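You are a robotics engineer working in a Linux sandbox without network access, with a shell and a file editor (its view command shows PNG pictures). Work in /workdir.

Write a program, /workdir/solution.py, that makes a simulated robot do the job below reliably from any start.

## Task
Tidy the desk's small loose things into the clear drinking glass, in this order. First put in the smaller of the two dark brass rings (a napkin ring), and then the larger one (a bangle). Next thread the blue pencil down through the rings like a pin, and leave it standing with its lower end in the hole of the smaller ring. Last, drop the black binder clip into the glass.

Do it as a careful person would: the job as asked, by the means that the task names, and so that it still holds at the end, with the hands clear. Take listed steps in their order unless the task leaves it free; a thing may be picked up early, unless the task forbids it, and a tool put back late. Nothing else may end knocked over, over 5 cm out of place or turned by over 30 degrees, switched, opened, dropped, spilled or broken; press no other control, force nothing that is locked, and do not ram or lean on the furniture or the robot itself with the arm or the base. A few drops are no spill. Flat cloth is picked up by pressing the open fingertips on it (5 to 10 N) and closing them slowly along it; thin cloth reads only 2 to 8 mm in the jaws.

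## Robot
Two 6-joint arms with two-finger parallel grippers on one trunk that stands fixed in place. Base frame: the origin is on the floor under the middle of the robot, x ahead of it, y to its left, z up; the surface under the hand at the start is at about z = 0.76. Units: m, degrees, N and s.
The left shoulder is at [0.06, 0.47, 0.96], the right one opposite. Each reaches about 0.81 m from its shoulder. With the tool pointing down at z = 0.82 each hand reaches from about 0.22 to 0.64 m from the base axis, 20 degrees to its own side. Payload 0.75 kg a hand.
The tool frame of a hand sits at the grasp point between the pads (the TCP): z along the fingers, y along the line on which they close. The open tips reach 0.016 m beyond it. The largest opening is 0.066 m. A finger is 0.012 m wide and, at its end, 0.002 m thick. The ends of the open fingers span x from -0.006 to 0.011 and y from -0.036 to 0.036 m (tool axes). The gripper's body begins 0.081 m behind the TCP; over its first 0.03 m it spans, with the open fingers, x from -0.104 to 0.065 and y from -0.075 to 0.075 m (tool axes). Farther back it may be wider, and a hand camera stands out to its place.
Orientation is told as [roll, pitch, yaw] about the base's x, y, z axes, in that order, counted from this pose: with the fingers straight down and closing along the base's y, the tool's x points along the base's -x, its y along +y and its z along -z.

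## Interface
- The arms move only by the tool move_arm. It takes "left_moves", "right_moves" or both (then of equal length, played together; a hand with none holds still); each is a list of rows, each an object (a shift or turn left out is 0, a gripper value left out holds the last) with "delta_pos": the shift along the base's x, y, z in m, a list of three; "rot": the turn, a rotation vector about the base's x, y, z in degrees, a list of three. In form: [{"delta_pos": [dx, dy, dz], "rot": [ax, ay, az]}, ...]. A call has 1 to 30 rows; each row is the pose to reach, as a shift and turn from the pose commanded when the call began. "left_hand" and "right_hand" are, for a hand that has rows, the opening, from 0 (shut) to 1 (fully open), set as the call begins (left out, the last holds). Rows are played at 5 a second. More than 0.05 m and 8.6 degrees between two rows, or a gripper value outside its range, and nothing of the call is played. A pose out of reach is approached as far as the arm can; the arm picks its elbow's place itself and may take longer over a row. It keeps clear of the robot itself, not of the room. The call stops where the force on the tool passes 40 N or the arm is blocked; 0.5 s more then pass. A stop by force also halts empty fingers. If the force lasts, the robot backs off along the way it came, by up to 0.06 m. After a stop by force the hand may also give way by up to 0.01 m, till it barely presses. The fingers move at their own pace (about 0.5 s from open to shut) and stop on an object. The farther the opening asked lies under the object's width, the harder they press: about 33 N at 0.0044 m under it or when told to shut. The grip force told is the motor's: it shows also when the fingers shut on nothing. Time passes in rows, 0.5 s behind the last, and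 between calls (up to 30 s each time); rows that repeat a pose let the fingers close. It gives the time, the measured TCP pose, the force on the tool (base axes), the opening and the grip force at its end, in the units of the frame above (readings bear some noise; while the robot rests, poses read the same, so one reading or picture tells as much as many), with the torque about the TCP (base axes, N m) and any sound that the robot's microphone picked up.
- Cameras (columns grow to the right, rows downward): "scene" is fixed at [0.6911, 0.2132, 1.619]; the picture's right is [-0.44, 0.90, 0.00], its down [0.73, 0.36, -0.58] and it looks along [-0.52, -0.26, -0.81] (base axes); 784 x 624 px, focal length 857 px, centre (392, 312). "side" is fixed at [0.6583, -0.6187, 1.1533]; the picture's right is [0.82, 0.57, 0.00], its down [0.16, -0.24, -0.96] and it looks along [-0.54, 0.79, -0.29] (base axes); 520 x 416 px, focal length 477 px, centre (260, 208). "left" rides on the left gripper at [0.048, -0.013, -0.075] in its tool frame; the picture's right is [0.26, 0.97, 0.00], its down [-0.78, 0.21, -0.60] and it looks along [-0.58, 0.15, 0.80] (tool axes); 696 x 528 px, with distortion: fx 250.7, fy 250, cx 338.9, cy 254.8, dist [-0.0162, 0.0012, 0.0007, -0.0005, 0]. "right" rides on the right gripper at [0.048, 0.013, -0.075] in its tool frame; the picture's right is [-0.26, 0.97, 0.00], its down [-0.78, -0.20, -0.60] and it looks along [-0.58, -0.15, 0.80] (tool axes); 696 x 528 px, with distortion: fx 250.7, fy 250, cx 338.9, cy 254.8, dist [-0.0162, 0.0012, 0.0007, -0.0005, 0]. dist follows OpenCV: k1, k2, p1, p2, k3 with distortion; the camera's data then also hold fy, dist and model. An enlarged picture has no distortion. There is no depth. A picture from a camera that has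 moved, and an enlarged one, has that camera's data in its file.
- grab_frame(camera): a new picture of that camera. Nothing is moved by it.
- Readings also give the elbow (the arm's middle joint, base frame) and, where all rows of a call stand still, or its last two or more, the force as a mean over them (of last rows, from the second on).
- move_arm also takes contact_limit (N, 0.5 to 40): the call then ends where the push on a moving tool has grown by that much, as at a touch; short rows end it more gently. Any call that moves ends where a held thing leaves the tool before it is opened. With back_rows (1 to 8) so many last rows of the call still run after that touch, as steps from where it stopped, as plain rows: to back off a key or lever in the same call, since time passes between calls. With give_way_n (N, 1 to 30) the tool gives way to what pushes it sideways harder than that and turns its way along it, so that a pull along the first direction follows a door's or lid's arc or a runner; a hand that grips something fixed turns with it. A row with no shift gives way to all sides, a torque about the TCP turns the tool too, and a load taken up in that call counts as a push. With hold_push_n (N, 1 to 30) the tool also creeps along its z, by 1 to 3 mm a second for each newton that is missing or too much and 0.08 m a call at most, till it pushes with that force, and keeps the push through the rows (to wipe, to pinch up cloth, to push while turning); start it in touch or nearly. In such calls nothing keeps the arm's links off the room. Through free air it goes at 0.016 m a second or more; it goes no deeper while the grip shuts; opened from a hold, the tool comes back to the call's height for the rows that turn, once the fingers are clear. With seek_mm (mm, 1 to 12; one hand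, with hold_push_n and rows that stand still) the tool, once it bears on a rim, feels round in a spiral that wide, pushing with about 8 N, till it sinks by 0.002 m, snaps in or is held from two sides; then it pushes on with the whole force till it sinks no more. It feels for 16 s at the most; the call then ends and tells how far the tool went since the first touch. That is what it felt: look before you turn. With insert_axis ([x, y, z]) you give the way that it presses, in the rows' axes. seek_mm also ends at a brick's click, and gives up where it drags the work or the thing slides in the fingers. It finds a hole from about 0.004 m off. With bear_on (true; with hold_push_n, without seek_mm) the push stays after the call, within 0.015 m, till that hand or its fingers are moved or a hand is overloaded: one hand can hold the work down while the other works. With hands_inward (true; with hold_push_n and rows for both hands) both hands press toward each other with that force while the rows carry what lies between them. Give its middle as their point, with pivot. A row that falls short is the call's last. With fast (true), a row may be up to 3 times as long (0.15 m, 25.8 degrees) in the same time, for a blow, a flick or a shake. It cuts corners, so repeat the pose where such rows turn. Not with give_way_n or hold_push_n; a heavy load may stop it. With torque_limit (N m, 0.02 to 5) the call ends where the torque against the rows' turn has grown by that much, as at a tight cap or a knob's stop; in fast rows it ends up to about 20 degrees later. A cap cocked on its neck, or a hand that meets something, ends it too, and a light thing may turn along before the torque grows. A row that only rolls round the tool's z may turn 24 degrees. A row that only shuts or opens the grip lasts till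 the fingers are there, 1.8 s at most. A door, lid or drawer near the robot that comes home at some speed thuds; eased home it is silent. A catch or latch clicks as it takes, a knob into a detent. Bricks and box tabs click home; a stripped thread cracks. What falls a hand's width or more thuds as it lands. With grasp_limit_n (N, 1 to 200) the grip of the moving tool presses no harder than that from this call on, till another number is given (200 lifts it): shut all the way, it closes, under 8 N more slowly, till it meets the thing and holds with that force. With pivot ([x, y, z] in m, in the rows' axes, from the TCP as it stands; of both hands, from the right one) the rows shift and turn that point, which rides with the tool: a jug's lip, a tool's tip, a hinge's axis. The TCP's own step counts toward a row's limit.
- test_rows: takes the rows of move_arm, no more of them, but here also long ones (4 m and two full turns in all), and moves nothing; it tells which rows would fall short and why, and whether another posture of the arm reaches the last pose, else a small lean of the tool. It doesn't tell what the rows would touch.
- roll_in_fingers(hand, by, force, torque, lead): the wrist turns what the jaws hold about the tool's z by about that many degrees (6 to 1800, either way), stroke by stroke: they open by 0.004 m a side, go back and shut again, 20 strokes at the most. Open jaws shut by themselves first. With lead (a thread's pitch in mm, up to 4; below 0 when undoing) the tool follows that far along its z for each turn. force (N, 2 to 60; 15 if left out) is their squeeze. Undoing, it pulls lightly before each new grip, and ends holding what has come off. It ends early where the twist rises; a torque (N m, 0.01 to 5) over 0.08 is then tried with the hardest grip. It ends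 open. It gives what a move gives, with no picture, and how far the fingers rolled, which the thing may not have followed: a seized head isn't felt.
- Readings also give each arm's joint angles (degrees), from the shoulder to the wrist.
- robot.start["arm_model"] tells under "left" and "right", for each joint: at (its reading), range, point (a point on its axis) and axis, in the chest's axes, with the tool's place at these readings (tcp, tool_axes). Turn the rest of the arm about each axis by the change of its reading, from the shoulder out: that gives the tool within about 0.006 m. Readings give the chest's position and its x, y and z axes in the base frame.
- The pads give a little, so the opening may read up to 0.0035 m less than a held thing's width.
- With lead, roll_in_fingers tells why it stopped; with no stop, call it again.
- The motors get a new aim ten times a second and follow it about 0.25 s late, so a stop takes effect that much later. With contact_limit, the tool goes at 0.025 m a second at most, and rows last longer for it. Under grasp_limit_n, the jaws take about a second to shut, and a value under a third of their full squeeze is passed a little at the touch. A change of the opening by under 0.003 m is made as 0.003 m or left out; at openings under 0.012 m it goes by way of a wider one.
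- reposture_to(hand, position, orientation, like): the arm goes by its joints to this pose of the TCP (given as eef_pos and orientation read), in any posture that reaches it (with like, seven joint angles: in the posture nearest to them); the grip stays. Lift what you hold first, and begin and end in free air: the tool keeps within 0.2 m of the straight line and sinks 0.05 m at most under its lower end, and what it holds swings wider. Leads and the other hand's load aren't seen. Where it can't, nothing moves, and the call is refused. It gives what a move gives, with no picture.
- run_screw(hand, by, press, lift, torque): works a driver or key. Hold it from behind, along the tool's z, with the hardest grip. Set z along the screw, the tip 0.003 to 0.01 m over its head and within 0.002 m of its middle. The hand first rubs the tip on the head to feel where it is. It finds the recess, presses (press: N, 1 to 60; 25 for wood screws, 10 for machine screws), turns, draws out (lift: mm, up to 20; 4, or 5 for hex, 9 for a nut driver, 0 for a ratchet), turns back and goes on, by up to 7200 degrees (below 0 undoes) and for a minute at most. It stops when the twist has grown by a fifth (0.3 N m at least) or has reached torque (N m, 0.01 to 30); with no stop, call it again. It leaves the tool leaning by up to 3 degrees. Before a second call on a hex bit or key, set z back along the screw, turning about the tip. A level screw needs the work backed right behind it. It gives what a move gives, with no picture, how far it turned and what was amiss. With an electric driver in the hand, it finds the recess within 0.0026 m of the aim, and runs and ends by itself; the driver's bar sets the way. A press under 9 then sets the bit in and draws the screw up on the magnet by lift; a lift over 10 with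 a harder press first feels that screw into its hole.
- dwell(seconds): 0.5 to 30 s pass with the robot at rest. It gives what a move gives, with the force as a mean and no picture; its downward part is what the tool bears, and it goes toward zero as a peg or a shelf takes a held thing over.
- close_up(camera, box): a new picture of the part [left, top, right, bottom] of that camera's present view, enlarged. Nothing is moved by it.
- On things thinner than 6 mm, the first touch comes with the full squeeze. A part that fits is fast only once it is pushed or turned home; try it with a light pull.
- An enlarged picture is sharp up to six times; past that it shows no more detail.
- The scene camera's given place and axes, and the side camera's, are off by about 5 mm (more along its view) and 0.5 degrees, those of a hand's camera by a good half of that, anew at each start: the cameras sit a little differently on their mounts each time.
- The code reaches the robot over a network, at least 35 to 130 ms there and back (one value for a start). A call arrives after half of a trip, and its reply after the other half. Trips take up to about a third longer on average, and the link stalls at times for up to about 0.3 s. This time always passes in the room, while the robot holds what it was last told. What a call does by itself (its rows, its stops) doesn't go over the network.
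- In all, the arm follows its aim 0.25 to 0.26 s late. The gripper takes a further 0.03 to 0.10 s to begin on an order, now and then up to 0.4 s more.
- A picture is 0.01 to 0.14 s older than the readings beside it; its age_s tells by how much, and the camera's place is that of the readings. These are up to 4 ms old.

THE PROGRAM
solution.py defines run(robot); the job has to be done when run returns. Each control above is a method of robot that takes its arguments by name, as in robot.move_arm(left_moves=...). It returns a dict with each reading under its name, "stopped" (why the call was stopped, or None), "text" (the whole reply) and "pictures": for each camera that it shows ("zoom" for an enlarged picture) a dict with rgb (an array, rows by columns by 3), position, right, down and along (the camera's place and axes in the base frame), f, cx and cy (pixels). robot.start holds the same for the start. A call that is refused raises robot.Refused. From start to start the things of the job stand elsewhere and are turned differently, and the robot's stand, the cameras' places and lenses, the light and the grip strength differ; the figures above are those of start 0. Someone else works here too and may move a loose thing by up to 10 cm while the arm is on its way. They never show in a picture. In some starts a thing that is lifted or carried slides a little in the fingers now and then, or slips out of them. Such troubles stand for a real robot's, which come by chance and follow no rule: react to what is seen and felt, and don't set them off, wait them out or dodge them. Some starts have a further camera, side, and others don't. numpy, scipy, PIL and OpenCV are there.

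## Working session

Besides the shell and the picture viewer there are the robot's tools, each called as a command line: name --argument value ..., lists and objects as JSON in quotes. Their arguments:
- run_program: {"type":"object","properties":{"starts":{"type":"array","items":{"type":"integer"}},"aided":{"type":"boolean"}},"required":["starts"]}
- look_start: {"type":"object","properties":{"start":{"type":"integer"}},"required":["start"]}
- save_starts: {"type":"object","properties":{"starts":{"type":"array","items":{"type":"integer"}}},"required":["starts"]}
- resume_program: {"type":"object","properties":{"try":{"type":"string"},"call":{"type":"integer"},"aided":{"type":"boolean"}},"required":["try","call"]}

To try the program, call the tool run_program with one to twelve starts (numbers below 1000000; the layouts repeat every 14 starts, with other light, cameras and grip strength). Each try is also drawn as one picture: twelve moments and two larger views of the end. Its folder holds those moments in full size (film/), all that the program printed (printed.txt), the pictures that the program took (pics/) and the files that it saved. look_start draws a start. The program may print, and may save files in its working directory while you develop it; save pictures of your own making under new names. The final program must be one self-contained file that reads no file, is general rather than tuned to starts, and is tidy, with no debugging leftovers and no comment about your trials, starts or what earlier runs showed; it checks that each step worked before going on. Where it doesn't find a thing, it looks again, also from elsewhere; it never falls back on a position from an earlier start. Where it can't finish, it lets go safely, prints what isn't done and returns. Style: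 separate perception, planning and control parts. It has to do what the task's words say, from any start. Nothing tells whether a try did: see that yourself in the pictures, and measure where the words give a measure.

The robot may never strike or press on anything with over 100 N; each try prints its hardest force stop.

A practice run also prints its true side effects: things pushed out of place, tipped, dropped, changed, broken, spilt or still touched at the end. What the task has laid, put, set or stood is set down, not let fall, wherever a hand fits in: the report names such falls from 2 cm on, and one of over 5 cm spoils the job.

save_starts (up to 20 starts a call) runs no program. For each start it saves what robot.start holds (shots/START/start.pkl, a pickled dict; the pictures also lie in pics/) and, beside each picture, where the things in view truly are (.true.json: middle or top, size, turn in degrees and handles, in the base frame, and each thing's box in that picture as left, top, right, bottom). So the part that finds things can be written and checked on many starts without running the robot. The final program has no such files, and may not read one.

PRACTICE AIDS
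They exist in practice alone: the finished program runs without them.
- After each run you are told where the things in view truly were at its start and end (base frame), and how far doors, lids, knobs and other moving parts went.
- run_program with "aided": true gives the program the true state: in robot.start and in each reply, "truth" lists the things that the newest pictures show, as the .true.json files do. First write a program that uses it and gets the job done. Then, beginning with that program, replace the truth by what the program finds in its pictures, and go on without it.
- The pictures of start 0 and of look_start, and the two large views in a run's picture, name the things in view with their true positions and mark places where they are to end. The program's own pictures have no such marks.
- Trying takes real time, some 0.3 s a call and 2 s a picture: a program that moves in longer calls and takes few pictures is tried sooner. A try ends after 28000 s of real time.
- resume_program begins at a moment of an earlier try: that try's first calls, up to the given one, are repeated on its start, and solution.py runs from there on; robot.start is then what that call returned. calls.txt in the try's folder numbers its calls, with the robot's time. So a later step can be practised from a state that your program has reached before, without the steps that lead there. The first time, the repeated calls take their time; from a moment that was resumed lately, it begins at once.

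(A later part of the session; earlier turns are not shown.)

```bash
cd /workdir && cat src/25_room.py src/27_watch.py; cat dev/tail.py; cat dev/lg.sh
```

```text
# ======================================================================================
# Perception: the cameras together, and the room
# ======================================================================================

WORK_CENTRE, WORK_HALF = np.array([0.44, 0.03, DESK_Z]), (0.25, 0.36)
SURE = {RING: 0.5, BANGLE: 0.5, GLASS: 0.42, PENCIL: 0.45, CLIP: 0.47}
IN_GLASS = {RING: 0.38, BANGLE: 0.33, PENCIL: 1.5, CLIP: 0.3}


@dataclass
class Shot:
    """A picture as the robot gives it; for a hand's camera, with that hand's readings."""
    camera: str
    view: View
    pos: np.ndarray
    axes: np.ndarray = None
    gap: float = None


def agreed(sightings):
    """Of the sightings of one kind of thing, those about the place that most of them name."""
    def about(thing):
        return [(shot, other) for shot, other in sightings if norm((other.point - thing.point)[:2]) < 0.05]

    return max((about(thing) for _, thing in sightings), key=lambda group: sum(t.score ** 3 for _, t in group), default=[])


def register(sightings, hands):
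    """The turn and shift of each camera, and the places of the things, that bring all sightings into agreement."""
    cameras = sorted({shot.camera for shot, _ in sightings})
    kinds = sorted({thing.kind for _, thing in sightings})
    doubts = np.array([[3.5] * 3 + [0.004] * 3 if camera in hands else [0.5] * 3 + [0.007] * 3 for camera in cameras])
    rough = np.array([np.mean([t.point[:2] for _, t in sightings if t.kind == kind], axis=0) for kind in kinds])

    def unpack(x):
        errors = x[:doubts.size].reshape(doubts.shape) * doubts
        places = rough + 0.01 * x[doubts.size:].reshape(rough.shape)
        return ({camera: (turn(error[:3]), error[3:]) for camera, error in zip(cameras, errors)},
                {kind: np.append(place, REST_Z[kind]) for kind, place in zip(kinds, places)})

    def misfit(x):
        errors, places = unpack(x)
        rows = [x[:doubts.size]]
        for shot, thing in sightings:
            spin, shift = errors[shot.camera]
            miss = (places[thing.kind] - shift - shot.pos) @ spin + shot.pos - thing.point
            ray = thing.point - shot.view.position
            along = miss @ unit(ray)
            sideways = 0.002 if thing.kind in RADIUS else 0.004
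            rows.append(np.r_[(miss - along * unit(ray)) / sideways,
                              along / (0.002 + 0.02 * norm(ray)) * (thing.kind in RADIUS)])
        return np.concatenate(rows)

    return unpack(least_squares(misfit, np.zeros(doubts.size + rough.size), loss="soft_l1").x)


class Eyes:
    """Takes pictures, and knows how far each camera lies off its given place."""

    def __init__(self, rig):
        self.rig = rig
        pictures = {camera: rig.reading["pictures"][camera] for camera in ("scene", *rig.arms)}
        self.gains = {camera: white_balance(picture["rgb"]) for camera, picture in pictures.items()}
        self.mounts = {side: np.zeros(3) for side in rig.arms}
        self.errors = {camera: (np.eye(3), np.zeros(3)) for camera in pictures}
        self.first = [self.wrap(camera, picture) for camera, picture in pictures.items()]

    def wrap(self, camera, picture):
        view = View(picture, self.gains[camera])
        arm = self.rig.arms.get(camera)
        return Shot(camera, view, *arm.told_pose, arm.gap) if arm else Shot(camera, view, view.position)

    def shoot(self, camera):
        return self.wrap(camera, self.rig.robot.grab_frame(camera=camera)["pictures"][camera])

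    def mounted(self, shot):
        """A shot with a hand's camera put where it truly sits on the hand."""
        if shot.camera not in self.mounts:
            return shot
        view = shot.view.moved(shot.axes @ self.mounts[shot.camera])
        hide_fingers(view, shot.pos, shot.axes, shot.gap)
        return replace(shot, view=view)

    def corrected(self, shot):
        spin, shift = self.errors[shot.camera]
        return self.mounted(shot).view.moved(shift, spin, shot.pos)

    def sight(self, camera, gap=FULL_GAP, load=None):
        """What a camera takes in; for a hand's, in tool axes and past the fingers and their load."""
        shot = next(shot for shot in self.first if shot.camera == camera)
        if camera not in self.mounts:
            return self.corrected(shot)
        view = self.mounted(replace(shot, gap=gap)).view.moved(-shot.pos, shot.axes.T, shot.pos)
        if load:
            hide_thing(view, load)
        return view

    def look(self, camera, points=None):
        """A new view; if some points are given, it is enlarged so as just to show them."""
        if points is None:
            return self.corrected(self.shoot(camera))
        arm, sight = self.rig.arms.get(camera), self.sight(camera)
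        pixels = sight.project((points - arm.pos) @ arm.axes if arm else points)
        size = np.array(sight.clear.shape[::-1])
        box = np.r_[np.clip(pixels.min(axis=0), 0, size - 80), np.clip(pixels.max(axis=0), 80, size)]
        reply = self.rig.robot.close_up(camera=camera, box=box.astype(int).tolist())
        return self.corrected(self.wrap(camera, reply["pictures"]["zoom"]))

    def calibrate(self, shots):
        """Find the cameras' errors from pictures that were taken with the fingers open."""
        for side in self.mounts:
            self.mounts[side] = fit_mount([shot for shot in shots if shot.camera == side])
        shots = [self.mounted(shot) for shot in shots]
        sightings = []
        for kind in SURE:
            sightings += agreed([(shot, thing) for shot in shots
                                 for thing in find_things(shot.view, kind, WORK_CENTRE, WORK_HALF)[:1]
                                 if thing.score > SURE[kind] + (0.1 if kind == PENCIL else 0.03)])
        if not sightings:
            return {}
        errors, places = register(sightings, self.mounts)
        self.errors.update(errors)
        for side, arm in self.rig.arms.items():
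            arm.kin.skew, arm.kin.offset = self.errors[side]
        best = {thing.kind: (shot, thing) for shot, thing in sorted(sightings, key=lambda pair: pair[1].score)}
        return {kind: replace(thing, point=places[kind], way=UP if kind in RADIUS else
                              heading(azimuth_of(self.errors[shot.camera][0] @ thing.way)))
                for kind, (shot, thing) in best.items()}


def on_plane(view, point, z):
    """Where the line of sight through a point meets a level plane."""
    ray = point - view.position
    return view.position + ray * (z - view.position[2]) / ray[2]


def spot(view, kind, centre=WORK_CENTRE, half=WORK_HALF, least=0.75, way=None):
    """The thing of some kind that a view shows at rest on the desk, or None.

    A weaker match will do for one that points the way it is known to.
    """
    for thing in find_things(view, kind, centre, half, least)[:1]:
        familiar = kind not in RADIUS and way is not None and angle_between(thing.way, way) < 15
        if thing.score > SURE[kind] * (0.6 if familiar else 1):
            near = norm(thing.point - view.position) < 0.25
            return thing if near else replace(thing, point=on_plane(view, thing.point, REST_Z[kind]))
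    return None


def from_corner(out, over):
    """The distance to a block, from how far out of its side and how far over its top a point is."""
    return np.where((out > 0) & (over > 0), np.hypot(out, over), np.maximum(out, over))


class Room:
    """The things, and the clutter that the hands have to keep clear of.

    The desk is trusted to reach no nearer to the robot than the nearest thing on it.
    """

    CELL = 0.008
    LOW, HIGH = np.array([0.19, -0.5, DESK_Z + 0.004]), np.array([0.8, 0.55, DESK_Z + 0.27])
    PAPER_TOP, CLUTTER_TOP, BACK = DESK_Z + 0.05, DESK_Z + 0.135, 0.65
    STAND_FRONT, STAND_TOP = 0.18, 0.832

    def __init__(self, views, things):
        self.things = things
        self.inside = set()
        depths = np.concatenate([thing.spine()[0][:, 0] for thing in things.values()])
        self.front, self.back = depths.min(), depths.max() + 0.12
        ticks = [np.arange(low, high, self.CELL) for low, high in zip(self.LOW, self.HIGH)]
        cells = grid(*ticks).reshape(*map(len, ticks), 3)
        filled = (cells[..., 2] < self.CLUTTER_TOP) | (cells[..., 0] > self.BACK)
        pale, shown = 0, 0
        for view in views:
            wood, paper = self.surfaces(view)
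            filled &= lookup(wood, view.project(cells)) < 0.5
            pale = pale + lookup(paper, view.project(cells[:, :, 2]))
            shown = shown + view.shows(cells[:, :, 2])
        paper = ndimage.binary_opening(pale > 0.4 * shown + 0.1, np.ones((8, 8)))
        filled &= ~(ndimage.binary_dilation(paper, iterations=5)[..., None] & (cells[..., 2] > self.PAPER_TOP))
        filled = np.logical_and.accumulate(filled, axis=2)
        filled &= ndimage.binary_opening(filled[..., 0], np.ones((2, 2)))[..., None]
        self.distance = self.CELL * (ndimage.distance_transform_edt(~filled) - ndimage.distance_transform_edt(filled))

    def surfaces(self, view):
        """Which pixels of a view show bare wood or one of the things, and which show paper."""
        red, green, blue = np.moveaxis(np.log(blur(view.rgb, 1.0) + 4), -1, 0)
        redness, light = red - blue, (red + green + blue) / 3
        sample = (view.clear > 0) & (redness > 0.15)
        if sample.sum() < 500:
            return 0 * view.clear, 0 * view.clear
        wood = (red - green > max(0.3 * np.median((red - green)[sample]), 0.07)).astype(np.float32)
        paper = (light > np.median(light[sample]) + 0.5) * (1 - wood)
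        for thing in self.things.values():
            centres, radius = thing.spine()
            if thing.kind == GLASS:
                centres = np.vstack([centres, centres - [0, 0, RIM_Z - DESK_Z]])
            balls = centres[:, None] + (radius + 0.006) * np.vstack([circle(1.0, 8), UP])
            cv2.fillConvexPoly(wood, cv2.convexHull(view.project(balls.reshape(-1, 3)).astype(np.int32)), 1)
        return cv2.erode(wood * view.clear, np.ones((3, 3))), paper * view.clear

    def from_clutter(self, points, skip=None):
        """The distance to where clutter may be and to the things on the desk; it is negative inside."""
        inside = np.clip(points, self.LOW, self.HIGH - self.CELL)
        index = np.round((inside - self.LOW) / self.CELL).astype(int)
        distance = self.distance[index[..., 0], index[..., 1], index[..., 2]] + np.linalg.norm(points - inside, axis=-1)
        loose = [thing for kind, thing in self.things.items() if kind not in self.inside | {GLASS, skip}]
        return np.min([distance - self.CELL, self.back - points[..., 0]] + [t.distance(points) for t in loose], axis=0)

    def from_glass(self, points, hollow=False, skip=None):
        """The distance to the glass with all that is in it; to its wall and each thing, if it is taken as hollow.

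        What lies under the pencil counts as filled, since a hand could not rise from there.
        """
        out = np.linalg.norm((points - self.things[GLASS].point)[..., :2], axis=-1) - 0.038
        over = points[..., 2] - RIM_Z
        if hollow:
            distance = np.hypot(out - 0.055 * np.minimum(over, 0), np.maximum(over, 0)) - 0.002
        else:
            distance = from_corner(out, over) - 0.002
        if BANGLE in self.inside - {skip}:
            distance = np.minimum(distance, self.things[BANGLE].distance(points))
        if PENCIL in self.inside - {skip}:
            tip, up = self.things[PENCIL].point, -self.things[PENCIL].way
            along = np.clip((points - tip) @ (up * LEVEL) / max(up @ (up * LEVEL), 1e-4), 0, PENCIL_LENGTH)
            raised = at_height(points, np.maximum(points[..., 2], tip[2] + along * up[2]))
            distance = np.minimum(distance, self.things[PENCIL].distance(raised))
        return distance

    def from_stand(self, points):
        return from_corner(points[..., 0] - self.STAND_FRONT, points[..., 2] - self.STAND_TOP)

    def relief(self):
        """The heights at which something that falls into the glass is stopped, for a narrow and a wide margin.

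        It is a map of 1 mm cells, with the glass's axis in the middle.
        """
        steps = np.arange(-60, 61) * 0.001
        places = grid(steps, steps).reshape(len(steps), len(steps), 2)
        layers = []
        for margin in (0.0005, 0.003):
            top = np.where(np.linalg.norm(places, axis=-1) > 0.035 - margin, RIM_Z + margin, FLOOR_Z + 2 * TUBE)
            for kind in self.inside - {RING}:
                centres, radius = self.things[kind].spine()
                centres = np.vstack([centres, centres[:1]]) if kind in RADIUS else centres
                for centre in np.linspace(centres[:-1], centres[1:], 5).reshape(-1, 3):
                    bulge = (radius + margin) ** 2 - ((places + (self.things[GLASS].point - centre)[:2]) ** 2).sum(-1)
                    top = np.where(bulge > 0, np.maximum(top, centre[2] + np.sqrt(np.abs(bulge))), top)
            layers.append(top)
        return np.stack(layers, axis=-1).astype(np.float32)

    def follow_glass(self, glass):
        """Take a new place of the glass, with all that is in it."""
        shift = glass.point - self.things[GLASS].point
        for kind in self.inside | {GLASS}:
            self.things[kind] = replace(self.things[kind], point=self.things[kind].point + shift)
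        return norm(shift[:2])


class Watch:
    """Keeps the room's things up to date from new pictures."""

    def __init__(self, eyes, room):
        self.eyes, self.room = eyes, room

    def glance(self, camera="scene", held=None):
        """Follow whatever has moved on the desk, as far as a camera shows it; a kind that is held isn't sought."""
        view = self.eyes.look(camera)
        for kind in [kind for kind in SURE if kind not in self.room.inside and kind != held]:
            known = self.room.things.get(kind)
            thing = known and spot(view, kind, known.middle(), (0.025, 0.025)) or spot(view, kind)
            if thing is None or known and known.apart(thing) < 0.012:
                continue
            if kind == GLASS:
                self.room.follow_glass(thing)
            elif not self.behind_glass(view, thing):
                self.room.things[kind] = thing

    def behind_glass(self, view, thing):
        """Whether a thing that seems to lie on the desk may be in the glass instead."""
        ray = np.linspace(thing.middle(), on_plane(view, thing.middle(), RIM_Z), 10)
        return self.room.from_glass(ray).min() < 0

    def thing(self, side, kind):
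        """The thing that a hand is over, from that hand's camera; or None."""
        known = self.room.things[kind]
        view = self.eyes.look(side)
        return (spot(view, kind, known.middle(), (0.03, 0.03), 0.5, known.way)
                or spot(view, kind, known.middle(), (0.13, 0.13)))

    def glass(self, side, load):
        """Take the glass's place from the camera of a hand over it; gives how far it changed, or None."""
        view = self.eyes.look(side)
        if load:
            hide_thing(view, load)
        known = self.room.things[GLASS].point
        glass = spot(view, GLASS, known, (0.025, 0.025), 0.4) or spot(view, GLASS, known, (0.13, 0.13))
        return glass and self.room.follow_glass(glass)

    def aligned(self, camera, kinds, top):
        """A list of one enlarged view of the glass and some height over it; it is empty if the glass isn't seen.

        The view is brought into agreement with the glass and with some kinds of ring in it.
        """
        glass, reach = self.room.things[GLASS], 0.02 if camera == "scene" else 0.035
        rings = [self.room.things[kind] for kind in kinds if kind in self.room.inside]
        box = glass.point + np.vstack([circle(0.04 + reach, 8) + height * UP for height in (-0.08, top)])
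        view, match = align(self.eyes.look(camera, box), glass, rings, reach)
        return [view] if match > (0.36, 0.3, 0.27)[len(rings)] else []

    def in_glass(self, views, kind):
        """Note how some views show a thing in the glass or on its mouth, or that they don't."""
        rim = self.room.things[GLASS].point
        floor = rim + (FLOOR_Z - REST_Z[GLASS]) * UP
        if kind == RING:
            sideways = np.arange(-2, 3) * 0.004
            thing = fit_ring(views, Thing(kind, floor + TUBE * UP), (sideways, sideways, [0, 0.008, 0.016]),
                             np.arange(-60, 61, 20))
        elif kind == BANGLE:
            thing = fit_ring(views, Thing(kind, rim), ([0], [0], np.arange(-0.03, 0.011, 0.004)), np.arange(-80, 81, 10))
        elif kind == PENCIL:
            thing = fit_upright_pencil(views, fit_upright_pencil(views, Thing(kind, floor, -UP), 0.02), 0.008)
        else:
            thing = fit_dark_lump(views, kind, floor)
        if thing.score > IN_GLASS[kind] and norm((thing.point - rim)[:2]) < RADIUS[GLASS]:
            self.room.things[kind] = thing
            self.room.inside.add(kind)


# ---- development only
import pickle, time, traceback
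np.set_printoptions(precision=4, suppress=True, linewidth=200)
_log = open('log.txt', 'w'); _rec = []; _truth = {}; _job = [None]; _others = {}
_KIND = {'napkin ring': RING, 'brass bangle': BANGLE, 'tumbler': GLASS, 'pencil': PENCIL, 'binder clip': CLIP}
_print = print
def print(*a):
    _print(*a); _say('PRINT', *a)
def _yp(axes):
    yaw = azimuth_of(axes[:, 1]) - 90
    return f'yaw {yaw % 360:.0f} p {np.degrees(np.arctan2(axes[:, 2] @ heading(yaw), -axes[2, 2])):.0f}'
def _f(x):
    if isinstance(x, Thing): return f'<{x.kind[:6]} {x.point.round(4)} {x.way.round(2)} s{x.score:.2f}>'
    if isinstance(x, Arm): return x.side
    if isinstance(x, Grip): return f'G({x.kind[:6]} p{x.pitch:.0f} r{x.round:.0f} b{x.back})'
    if isinstance(x, Pick): return f'Pick({x.arm and x.arm.side} {_f(x.grip)} yaw {x.yaw:.0f} c{x.cost:.1f} relay {_f(x.relay)})'
    if isinstance(x, Pose): return f'Pose({_f(x.pos)} {_f(x.axes)} c{x.cost:.1f})'
    if isinstance(x, View): return 'view'
    if isinstance(x, np.ndarray): return _yp(x) if x.shape == (3, 3) else str(x.round(4)) if x.size < 7 else f'arr{x.shape}'
    if isinstance(x, (list, tuple)): return '[' + ' '.join(map(_f, x)) + ']'
    if isinstance(x, float): return f'{x:.4f}'
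    return str(x)[:60]
def _say(*a):
    j = _job[0]
    _print(f'{j.rig.reading["clock"]:6.1f}' if j else '', *a, file=_log, flush=True)
def _wrap(owner, name, state=False, top=False):
    g = globals()
    fn = g[name] if owner is None else getattr(owner, name)
    def w(*a, **k):
        if top and _depth[0]: return fn(*a, **k)
        _depth[0] += owner is Planner
        try: r = fn(*a, **k)
        except Exception as e:
            _say(name, '!!', type(e).__name__, e); raise
        finally: _depth[0] -= owner is Planner
        arm = next((x.arm if isinstance(x, Pick) else x for x in a if isinstance(x, (Arm, Pick))), None)
        _say(name, _f([x for x in a[owner is not None:] if not isinstance(x, (View, list))]), '->', _f(r), f'| {arm.pos.round(4)} gap {arm.gap:.4f} F {np.round(arm.read("wrist_force"))}' if state and arm else '')
        return r
    if owner is None: g[name] = w
    else: setattr(owner, name, w)
_depth = [0]
for _n in ('pick', 'release', 'viewpoint', 'levelling', 'pencil_line'): _wrap(Planner, _n, top=True)
for _n in ('travel', 'set_down', 'hover', 'level_bangle', 'thread', 'put_in', 'take', 'two_views'): _wrap(Hands, _n, state=True)
for _n in ('bring', 'inspect'): _wrap(Job, _n)
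for _n in ('trim', 'grip', 'feel'): _wrap(Arm, _n, state=True)
_drive = Arm.drive
def _newdrive(self, aims, gap=None):
    _drive(self, aims, gap)
    if self.pos[2] < 0.80 or (self.gap < 0.002 and self.pos[2] < 0.89): _say('   low', self.pos.round(4), 'F', np.round(self.read('wrist_force')), 'lag', (self.command - self.q).round(2), 'slack', self.slack.round(1))
Arm.drive = _newdrive
for _n in ('thing', 'glass', 'glance'): _wrap(Watch, _n)
for _n in ('fit_ring', 'fit_upright_pencil', 'fit_dark_lump'): _wrap(None, _n)
_align = align
def align(view, *a):
    v, m = _align(view, *a); g = a[0].point
    _say('align', f'{m:.2f}', 'shift', (1000 * (view.position + view.axes @ v.axes.T @ (g - v.position) - g)).round(1), 'tilt', turn_between(view.axes, v.axes).round(1), f'grain {1000 * v.grain(g):.2f}')
    _rec[-1] = _rec[-1][:5] + ((v.position, v.axes, m),)
    return v, m
_look = Eyes.look
def _keep(self, camera, points=None):
    v = _look(self, camera, points); _rec.append((camera, _job[0].rig.reading['clock'], v, dict(_truth), dict(_job[0].room.things) if _job[0].room else {}, None))
    _say('  pic', len(_rec) - 1, camera, 'call', _job[0].rig.robot.n); return v
Eyes.look = _keep
class _Robot:
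    def __init__(s, r): s.r = r; s.start = r.start; s.Refused = r.Refused; s.n = 0; s.odd = None
    def move_arm(s, **k):
        s.n += 1; r = s.r.move_arm(**k)
        if r['stopped']: _say('STOPPED call', s.n, r['stopped'])
        odd = [l for l in r['text'].split('\n') if l and not l.startswith(('left_', 'right_', 'clock', 'chest', 'truth', 'truly'))]
        if odd and odd != s.odd: _say('TEXT', str(odd)[:300])
        s.odd = odd
        return r
    def grab_frame(s, **k): return s.seen(s.r.grab_frame(**k))
    def close_up(s, **k): return s.seen(s.r.close_up(**k))
    def seen(s, r):
        s.n += 1
        for t in r.get('truth') or []:
            if t['name'] in _KIND:
                new = (t['centre'], t['yaw'], t['tilt'])
                if _truth.get(t['name']) != new: _say('  TRUE', t['name'], *new)
                _truth[t['name']] = new
            elif 'centre' in t:
                old = _others.setdefault(t['name'], [])
                if all(norm(np.subtract(t['centre'], c)) > 0.0015 for c in old):
                    if old and _job[0] and getattr(_job[0], 'room', None): _say('  OTHER', t['name'], t['centre'], t.get('tilt'))
                    old.append(t['centre'])
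        return r
_init = Job.__init__
def _newinit(self, robot):
    self.rig = Rig(robot); self.room = None; _job[0] = self; _init(self, robot)
Job.__init__ = _newinit
_run = run
def run(robot):
    t0 = time.process_time()
    try: _run(_Robot(robot))
    except Exception: _say(traceback.format_exc()); _print(traceback.format_exc()[-600:])
    j = _job[0]
    if j and j.room: _say('END', _f(list(j.room.things.values())), j.room.inside, 'cpu', round(time.process_time() - t0))
    out = []
    for cam, t, v, tr, th, al in _rec:
        d = dict(v.__dict__); g = j.eyes.gains[cam]
        d['rgb'] = cv2.imencode('.png', np.clip(np.round(v.rgb / g), 0, 255).astype(np.uint8))[1]; d['clear'] = cv2.imencode('.png', v.clear.astype(np.uint8))[1]
        out.append(dict(al=al, cam=cam, t=t, view=d, gains=g, truth=tr, things={k: (x.point, x.way) for k, x in th.items()}))
    pickle.dump(out, open('rec.pkl', 'wb'))
#!/bin/sh
# lg.sh RUN FROM TO : filtered log between two clock times
awk -v a=${2:-0} -v b=${3:-9999} '$1+0>=a && $1+0<=b' /workdir/runs/$1/log.txt | grep -v -e 'joints allow' -e ' trim ' -e '  low ' -e 'zzzz' | grep -v -e "${X:-zzzz}" | sed 's/ -> None//; s/\] \+/] /g; s/  \+/ /g' | cut -c1-${W:-170}
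```

View /workdir/runs/024_start22/film.png

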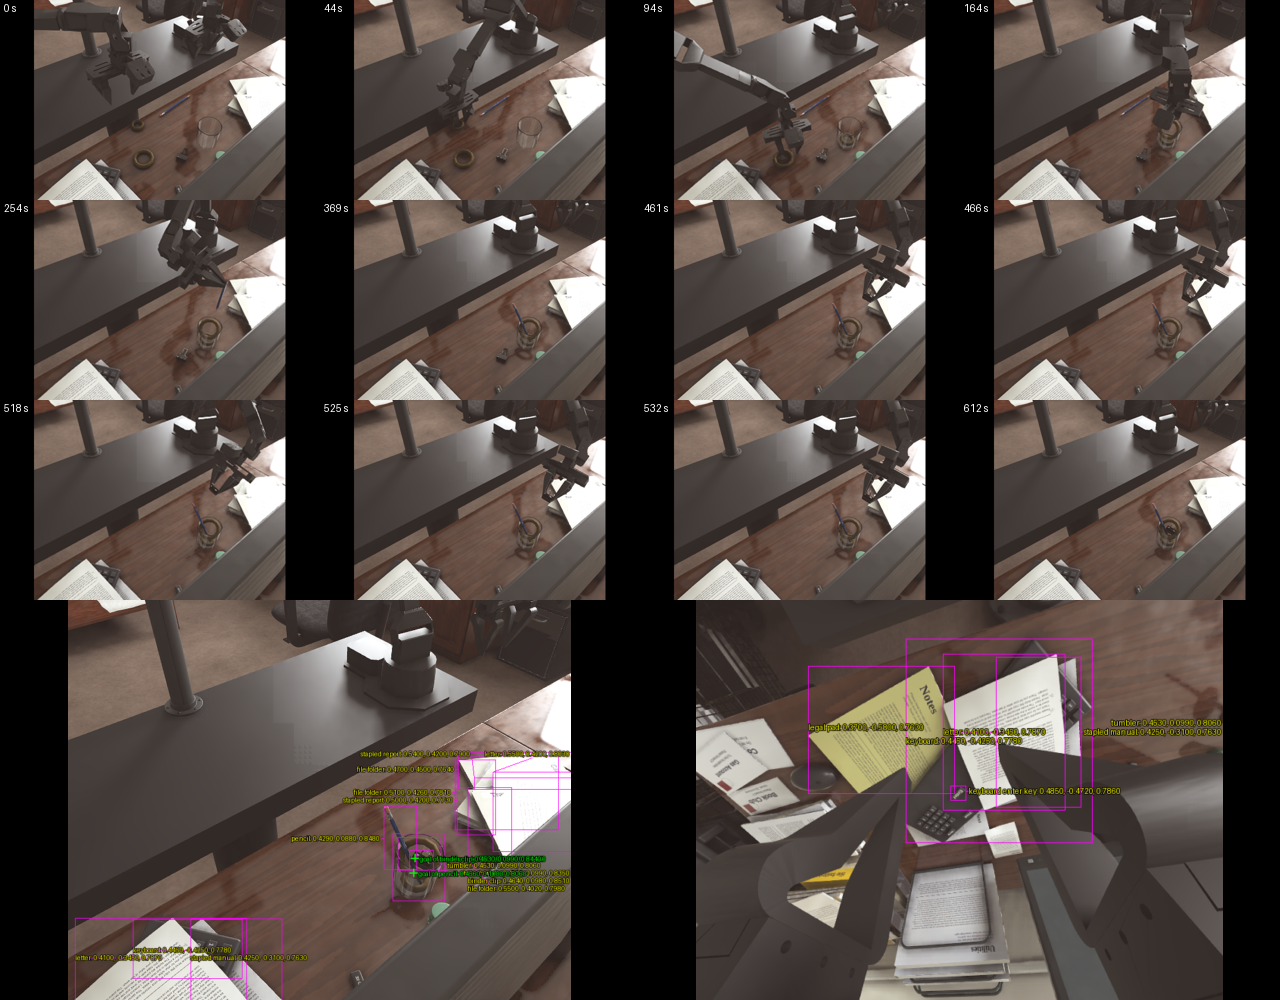

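```bash
cd /workdir && X='pic\|travel\|glance\|align' sh dev/lg.sh 024_start22 330 620 | head -120
```

```text
 337.3 pencil_line [] -> <pencil [0.4509 0.096 0.7723] [-0. -0. -1.] s0.02> 
 344.1 thing [right pencil] 
 344.1 take !! Trouble the pencil is not where it was
 344.1 bring !! Trouble the pencil is not where it was
 344.1 PRINT the pencil is not where it was
 344.1 viewpoint [right []] -> Pose([0.4068 0.0526 0.9522] yaw 30 p 34 c0.1) 
 350.9 two_views [right [napkin ring] 0.1000] -> [view view] | [0.4074 0.0526 0.9545] gap 0.0659 F [-12. -19. -2.]
 350.9 fit_upright_pencil [<pencil [0.4517 0.0932 0.7691] [-0. -0. -1.] s0.00> 0.0200] -> <pencil [0.4503 0.1022 0.7754] [ 0.13 0.34 -0.93] s1.00> 
 350.9 fit_upright_pencil [<pencil [0.4503 0.1022 0.7754] [ 0.13 0.34 -0.93] s1.00> 0.0080] -> <pencil [0.4473 0.1031 0.7773] [ 0.13 0.34 -0.93] s1.00> 
 350.9 fit_ring [<bangle [0.4517 0.0932 0.8481] [0. 0. 1.] s0.00> [[0] [0] arr(11,)] arr(17,)] -> <bangle [0.4517 0.0952 0.8329] [ 0.23 -0.3 0.93] s0.42> 
 350.9 pencil_line [] -> <pencil [0.4509 0.096 0.7723] [-0. -0. -1.] s0.02> 
 350.9 inspect [pencil] 
 357.7 viewpoint [left []] -> Pose([0.4115 0.082 0.9587] yaw 30 p 24 c0.1) 
 362.8 two_views [left [napkin ring] 0.1000] -> [view view] | [0.4129 0.0815 0.9577] gap 0.0659 F [-8. 14. -1.]
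 362.8 fit_upright_pencil [<pencil [0.4517 0.0932 0.7691] [-0. -0. -1.] s0.00> 0.0200] -> <pencil [0.4778 0.063 0.8349] [ 0.54 0.1 -0.83] s2.00> 
 362.8 fit_upright_pencil [<pencil [0.4778 0.063 0.8349] [ 0.54 0.1 -0.83] s2.00> 0.0080] -> <pencil [0.4768 0.0646 0.8347] [ 0.5 0.14 -0.85] s2.00> 
 362.8 fit_ring [<bangle [0.4517 0.0932 0.8481] [0. 0. 1.] s0.00> [[0] [0] arr(11,)] arr(17,)] -> <bangle [0.4509 0.0944 0.8329] [ 0.08 -0.47 0.88] s0.43> 
 362.8 pencil_line [] -> <pencil [0.4509 0.096 0.7723] [-0. 0.03 -1. ] s0.02> 
 362.8 inspect [pencil] 
 368.5 pencil_line [] -> <pencil [0.4509 0.096 0.7723] [-0. 0.03 -1. ] s0.02> 
 378.3 thing [right binder clip] -> <binder [ 0.4505 -0.0105 0.766 ] [-0.43 0.9 0. ] s0.64> 
 379.9 thing [right binder clip] -> <binder [ 0.4505 -0.0113 0.766 ] [-0.4 0.92 0. ] s0.63> 
 386.9 feel [] -> True | [ 0.4548 -0.0174 0.7882] gap 0.0498 F [-11. -10. 2.]
 391.0 grip [0.0000] | [ 0.4537 -0.019 0.7892] gap 0.0309 F [7. 6. 1.]
 392.1 take [Pick(right G(binder p-20 r180 b0.001) yaw -64 c11.3 relay Pose([ 0.3868 -0.0839 0.7774] yaw 330 p -20 cinf))] | [ 0.4531 -0.02 0.8111] gap 0.0309 F [ 6. 4. -
 403.8 feel [] -> True | [ 0.3881 -0.0822 0.7893] gap 0.0309 F [-11. -9. 0.]
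 406.6 grip [0.0500] | [ 0.3856 -0.0851 0.7908] gap 0.0498 F [-9. -6. -1.]
 407.9 set_down [Pose([ 0.3868 -0.0839 0.7774] yaw 330 p -20 cinf)] 
 407.9 bring [binder clip] 
 412.7 TRUE binder clip [0.363, -0.077, 0.768] 62.0 0
 412.7 pencil_line [] -> <pencil [0.4509 0.096 0.7723] [-0. 0.03 -1. ] s0.02> 
 428.7 thing [left binder clip] -> <binder [ 0.3665 -0.1006 0.766 ] [-0.86 0.52 0. ] s0.68> 
 430.3 thing [left binder clip] -> <binder [ 0.366 -0.0996 0.766 ] [-0.85 0.53 0. ] s0.59> 
 439.1 feel [] -> True | [ 0.3587 -0.0982 0.7812] gap 0.0500 F [-7. 14. 0.]
 443.3 grip [0.0000] | [ 0.3585 -0.0961 0.7835] gap 0.0309 F [ 1. -1. 0.]
 444.5 take [Pick(left G(binder p-30 r0 b0.001) yaw 150 c2.4 relay None)] | [ 0.3567 -0.0933 0.8038] gap 0.0309 F [ 2. -6. -9.]
 444.5 release [left G(binder p-30 r0 b0.001)] -> Pose([0.4501 0.1022 0.8738] yaw 280 p 50 c1.1) 
 456.0 TRUE binder clip [0.446, 0.161, 0.955] -170.0 83
 456.0 glass [left <binder [0.438 0.1627 0.9327] [ 0.04 -0.19 0.98] s0.00>] -> 0.0120 
 457.1 TRUE binder clip [0.451, 0.144, 0.927] -171.0 84
 457.1 glass [left <binder [0.4412 0.1454 0.9032] [ 0.04 -0.17 0.98] s0.00>] 
 457.1 release [left G(binder p-30 r0 b0.001)] -> Pose([0.4473 0.1139 0.8738] yaw 280 p 50 c1.4) 
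 459.1 TRUE binder clip [0.445, 0.169, 0.949] -171.0 84
 459.1 glass [left <binder [0.4369 0.1701 0.9256] [ 0.02 -0.17 0.98] s0.00>] 
 459.1 TRUE binder clip [0.445, 0.169, 0.948] -171.0 84
 459.1 release [left G(binder p-30 r0 b0.001)] -> Pose([0.4473 0.1139 0.8738] yaw 280 p 50 c1.4) 
 460.7 TRUE binder clip [0.447, 0.171, 0.949] -171.0 85
 460.7 glass [left <binder [0.4387 0.1721 0.9262] [ 0.03 -0.16 0.99] s0.00>] 
 460.7 release [left G(binder p-30 r0 b0.001)] -> Pose([0.4473 0.1139 0.8738] yaw 280 p 50 c1.4) 
 462.3 TRUE binder clip [0.445, 0.172, 0.949] -171.0 84
 462.3 glass [left <binder [0.4368 0.1732 0.9261] [ 0.03 -0.18 0.98] s0.00>] 
 462.3 hover !! Trouble the glass does not stand still, or is not to be seen
 462.3 put_in !! Trouble the glass does not stand still, or is not to be seen
 462.3 PRINT the glass does not stand still, or is not to be seen; trying again
 462.3 pencil_line [] -> <pencil [0.4481 0.1077 0.7642] [-0. 0.03 -1. ] s0.02> 
 462.3 release [left G(binder p-30 r0 b0.001)] -> Pose([0.4473 0.1139 0.8738] yaw 280 p 50 c1.4) 
 464.2 TRUE binder clip [0.446, 0.171, 0.947] -171.0 84
 464.2 glass [left <binder [0.437 0.1719 0.923 ] [ 0.04 -0.17 0.98] s0.00>] 
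 464.2 TRUE binder clip [0.446, 0.171, 0.946] -170.0 84
 464.2 release [left G(binder p-30 r0 b0.001)] -> Pose([0.4473 0.1139 0.8738] yaw 280 p 50 c1.4) 
 465.9 TRUE binder clip [0.446, 0.17, 0.947] -171.0 84
 465.9 glass [left <binder [0.4373 0.1717 0.9235] [ 0.03 -0.17 0.99] s0.00>] 
 465.9 TRUE binder clip [0.446, 0.17, 0.946] -171.0 84
 465.9 release [left G(binder p-30 r0 b0.001)] -> Pose([0.4473 0.1139 0.8738] yaw 280 p 50 c1.4) 
 467.5 TRUE binder clip [0.446, 0.172, 0.948] -170.0 85
 467.5 glass [left <binder [0.4374 0.1735 0.9245] [ 0.03 -0.17 0.99] s0.00>] 
 467.5 release [left G(binder p-30 r0 b0.001)] -> Pose([0.4473 0.1139 0.8738] yaw 280 p 50 c1.4) 
 469.1 TRUE binder clip [0.446, 0.171, 0.947] -171.0 84
 469.1 glass [left <binder [0.4375 0.1723 0.9232] [ 0.03 -0.17 0.98] s0.00>] 
 469.1 TRUE binder clip [0.446, 0.171, 0.946] -171.0 85
 469.1 hover !! Trouble the glass does not stand still, or is not to be seen
 469.1 put_in !! Trouble the glass does not stand still, or is not to be seen
 469.1 bring !! Trouble the glass does not stand still, or is not to be seen
 469.1 PRINT the glass does not stand still, or is not to be seen
 480.1 feel [] -> True | [0.3357 0.2333 0.7808] gap 0.0309 F [ 2. -4. 3.]
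 483.6 grip [0.0500] | [0.3353 0.2336 0.7817] gap 0.0498 F [-1. 1. -0.]
 485.0 set_down [Pose([0.336 0.233 0.7767] yaw 240 p -30 c2.8)] 
 492.0 TRUE binder clip [0.334, 0.235, 0.768] 152.0 0
 492.0 pencil_line [] -> <pencil [0.4481 0.1077 0.7642] [-0. 0.03 -1. ] s0.02> 
 501.6 thing [left binder clip] -> <binder [0.3407 0.2413 0.766 ] [-0.5 -0.87 0. ] s0.69> 
 503.2 thing [left binder clip] -> <binder [0.3399 0.2388 0.766 ] [-0.54 -0.84 0. ] s0.67> 
 508.5 feel [] -> True | [0.3355 0.2332 0.7783] gap 0.0507 F [ 2. -4. 3.]
 512.0 grip [0.0000] | [0.3366 0.2307 0.7807] gap 0.0309 F [ 3. -6. 0.]
 513.2 take [Pick(left G(binder p-30 r0 b0.001) yaw -120 c2.2 relay None)] | [0.3364 0.232 0.8087] gap 0.0309 F [ 2. -2. -9.]
 513.2 release [left G(binder p-30 r0 b0.001)] -> Pose([0.4473 0.1139 0.8738] yaw 280 p 50 c1.4) 
 520.0 TRUE binder clip [0.446, 0.175, 0.945] -173.0 85
 520.0 glass [left <binder [0.437 0.1762 0.9227] [ 0.04 -0.18 0.98] s0.00>] 
 520.0 release [left G(binder p-30 r0 b0.001)] -> Pose([0.4473 0.1139 0.8738] yaw 280 p 50 c1.4) 
 521.7 TRUE binder clip [0.447, 0.171, 0.946] -173.0 86
 521.7 glass [left <binder [0.4374 0.1716 0.9237] [ 0.03 -0.16 0.99] s0.00>] 
 521.7 release [left G(binder p-30 r0 b0.001)] -> Pose([0.4473 0.1139 0.8738] yaw 280 p 50 c1.4) 
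 523.3 TRUE binder clip [0.445, 0.172, 0.948] -173.0 85
 523.3 glass [left <binder [0.4367 0.1733 0.9254] [ 0.03 -0.17 0.98] s0.00>] 
 523.3 TRUE binder clip [0.445, 0.172, 0.947] -173.0 85
 523.3 release [left G(binder p-30 r0 b0.001)] -> Pose([0.4473 0.1139 0.8738] yaw 280 p 50 c1.4) 
 525.0 TRUE binder clip [0.445, 0.172, 0.947] -173.0 86
 525.0 glass [left <binder [0.4361 0.1734 0.9244] [ 0.03 -0.17 0.98] s0.00>] 
 525.0 TRUE binder clip [0.445, 0.172, 0.946] -173.0 86
 525.0 hover !! Trouble the glass does not stand still, or is not to be seen
 525.0 put_in !! Trouble the glass does not stand still, or is not to be seen
 525.0 PRINT the glass does not stand still, or is not to be seen; trying again
 525.0 pencil_line [] -> <pencil [0.4481 0.1077 0.7642] [-0. 0.03 -1. ] s0.02> 
 525.0 release [left G(binder p-30 r0 b0.001)] -> Pose([0.4473 0.1139 0.8738] yaw 280 p 50 c1.4) 
 526.9 TRUE binder clip [0.447, 0.171, 0.948] -173.0 86
 526.9 glass [left <binder [0.4376 0.1715 0.925 ] [ 0.04 -0.17 0.98] s0.00>] 
 526.9 TRUE binder clip [0.447, 0.171, 0.947] -173.0 86
 526.9 release [left G(binder p-30 r0 b0.001)] -> Pose([0.4473 0.1139 0.8738] yaw 280 p 50 c1.4) 
 528.5 TRUE binder clip [0.446, 0.171, 0.947] -173.0 86
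 528.5 glass [left <binder [0.4366 0.1713 0.9244] [ 0.03 -0.17 0.99] s0.00>] 
 528.5 TRUE binder clip [0.446, 0.171, 0.946] -173.0 86
 528.5 release [left G(binder p-30 r0 b0.001)] -> Pose([0.4473 0.1139 0.8738] yaw 280 p 50 c1.4) 
 530.2 TRUE binder clip [0.446, 0.172, 0.946] -173.0 86
 530.2 glass [left <binder [0.4373 0.1727 0.924 ] [ 0.02 -0.17 0.99] s0.00>] 
 530.2 release [left G(binder p-30 r0 b0.001)] -> Pose([0.4473 0.1139 0.8738] yaw 280 p 50 c1.4) 
 532.0 TRUE binder clip [0.447, 0.171, 0.946] -173.0 86
 532.0 glass [left <binder [0.4382 0.1716 0.9227] [ 0.03 -0.17 0.99] s0.00>] 
 532.0 TRUE binder clip [0.447, 0.171, 0.945] -173.0 86
 532.0 hover !! Trouble the glass does not stand still, or is not to be seen
 532.0 put_in !! Trouble the glass does not stand still, or is not to be seen
 532.0 bring !! Trouble the glass does not stand still, or is not to be seen
```

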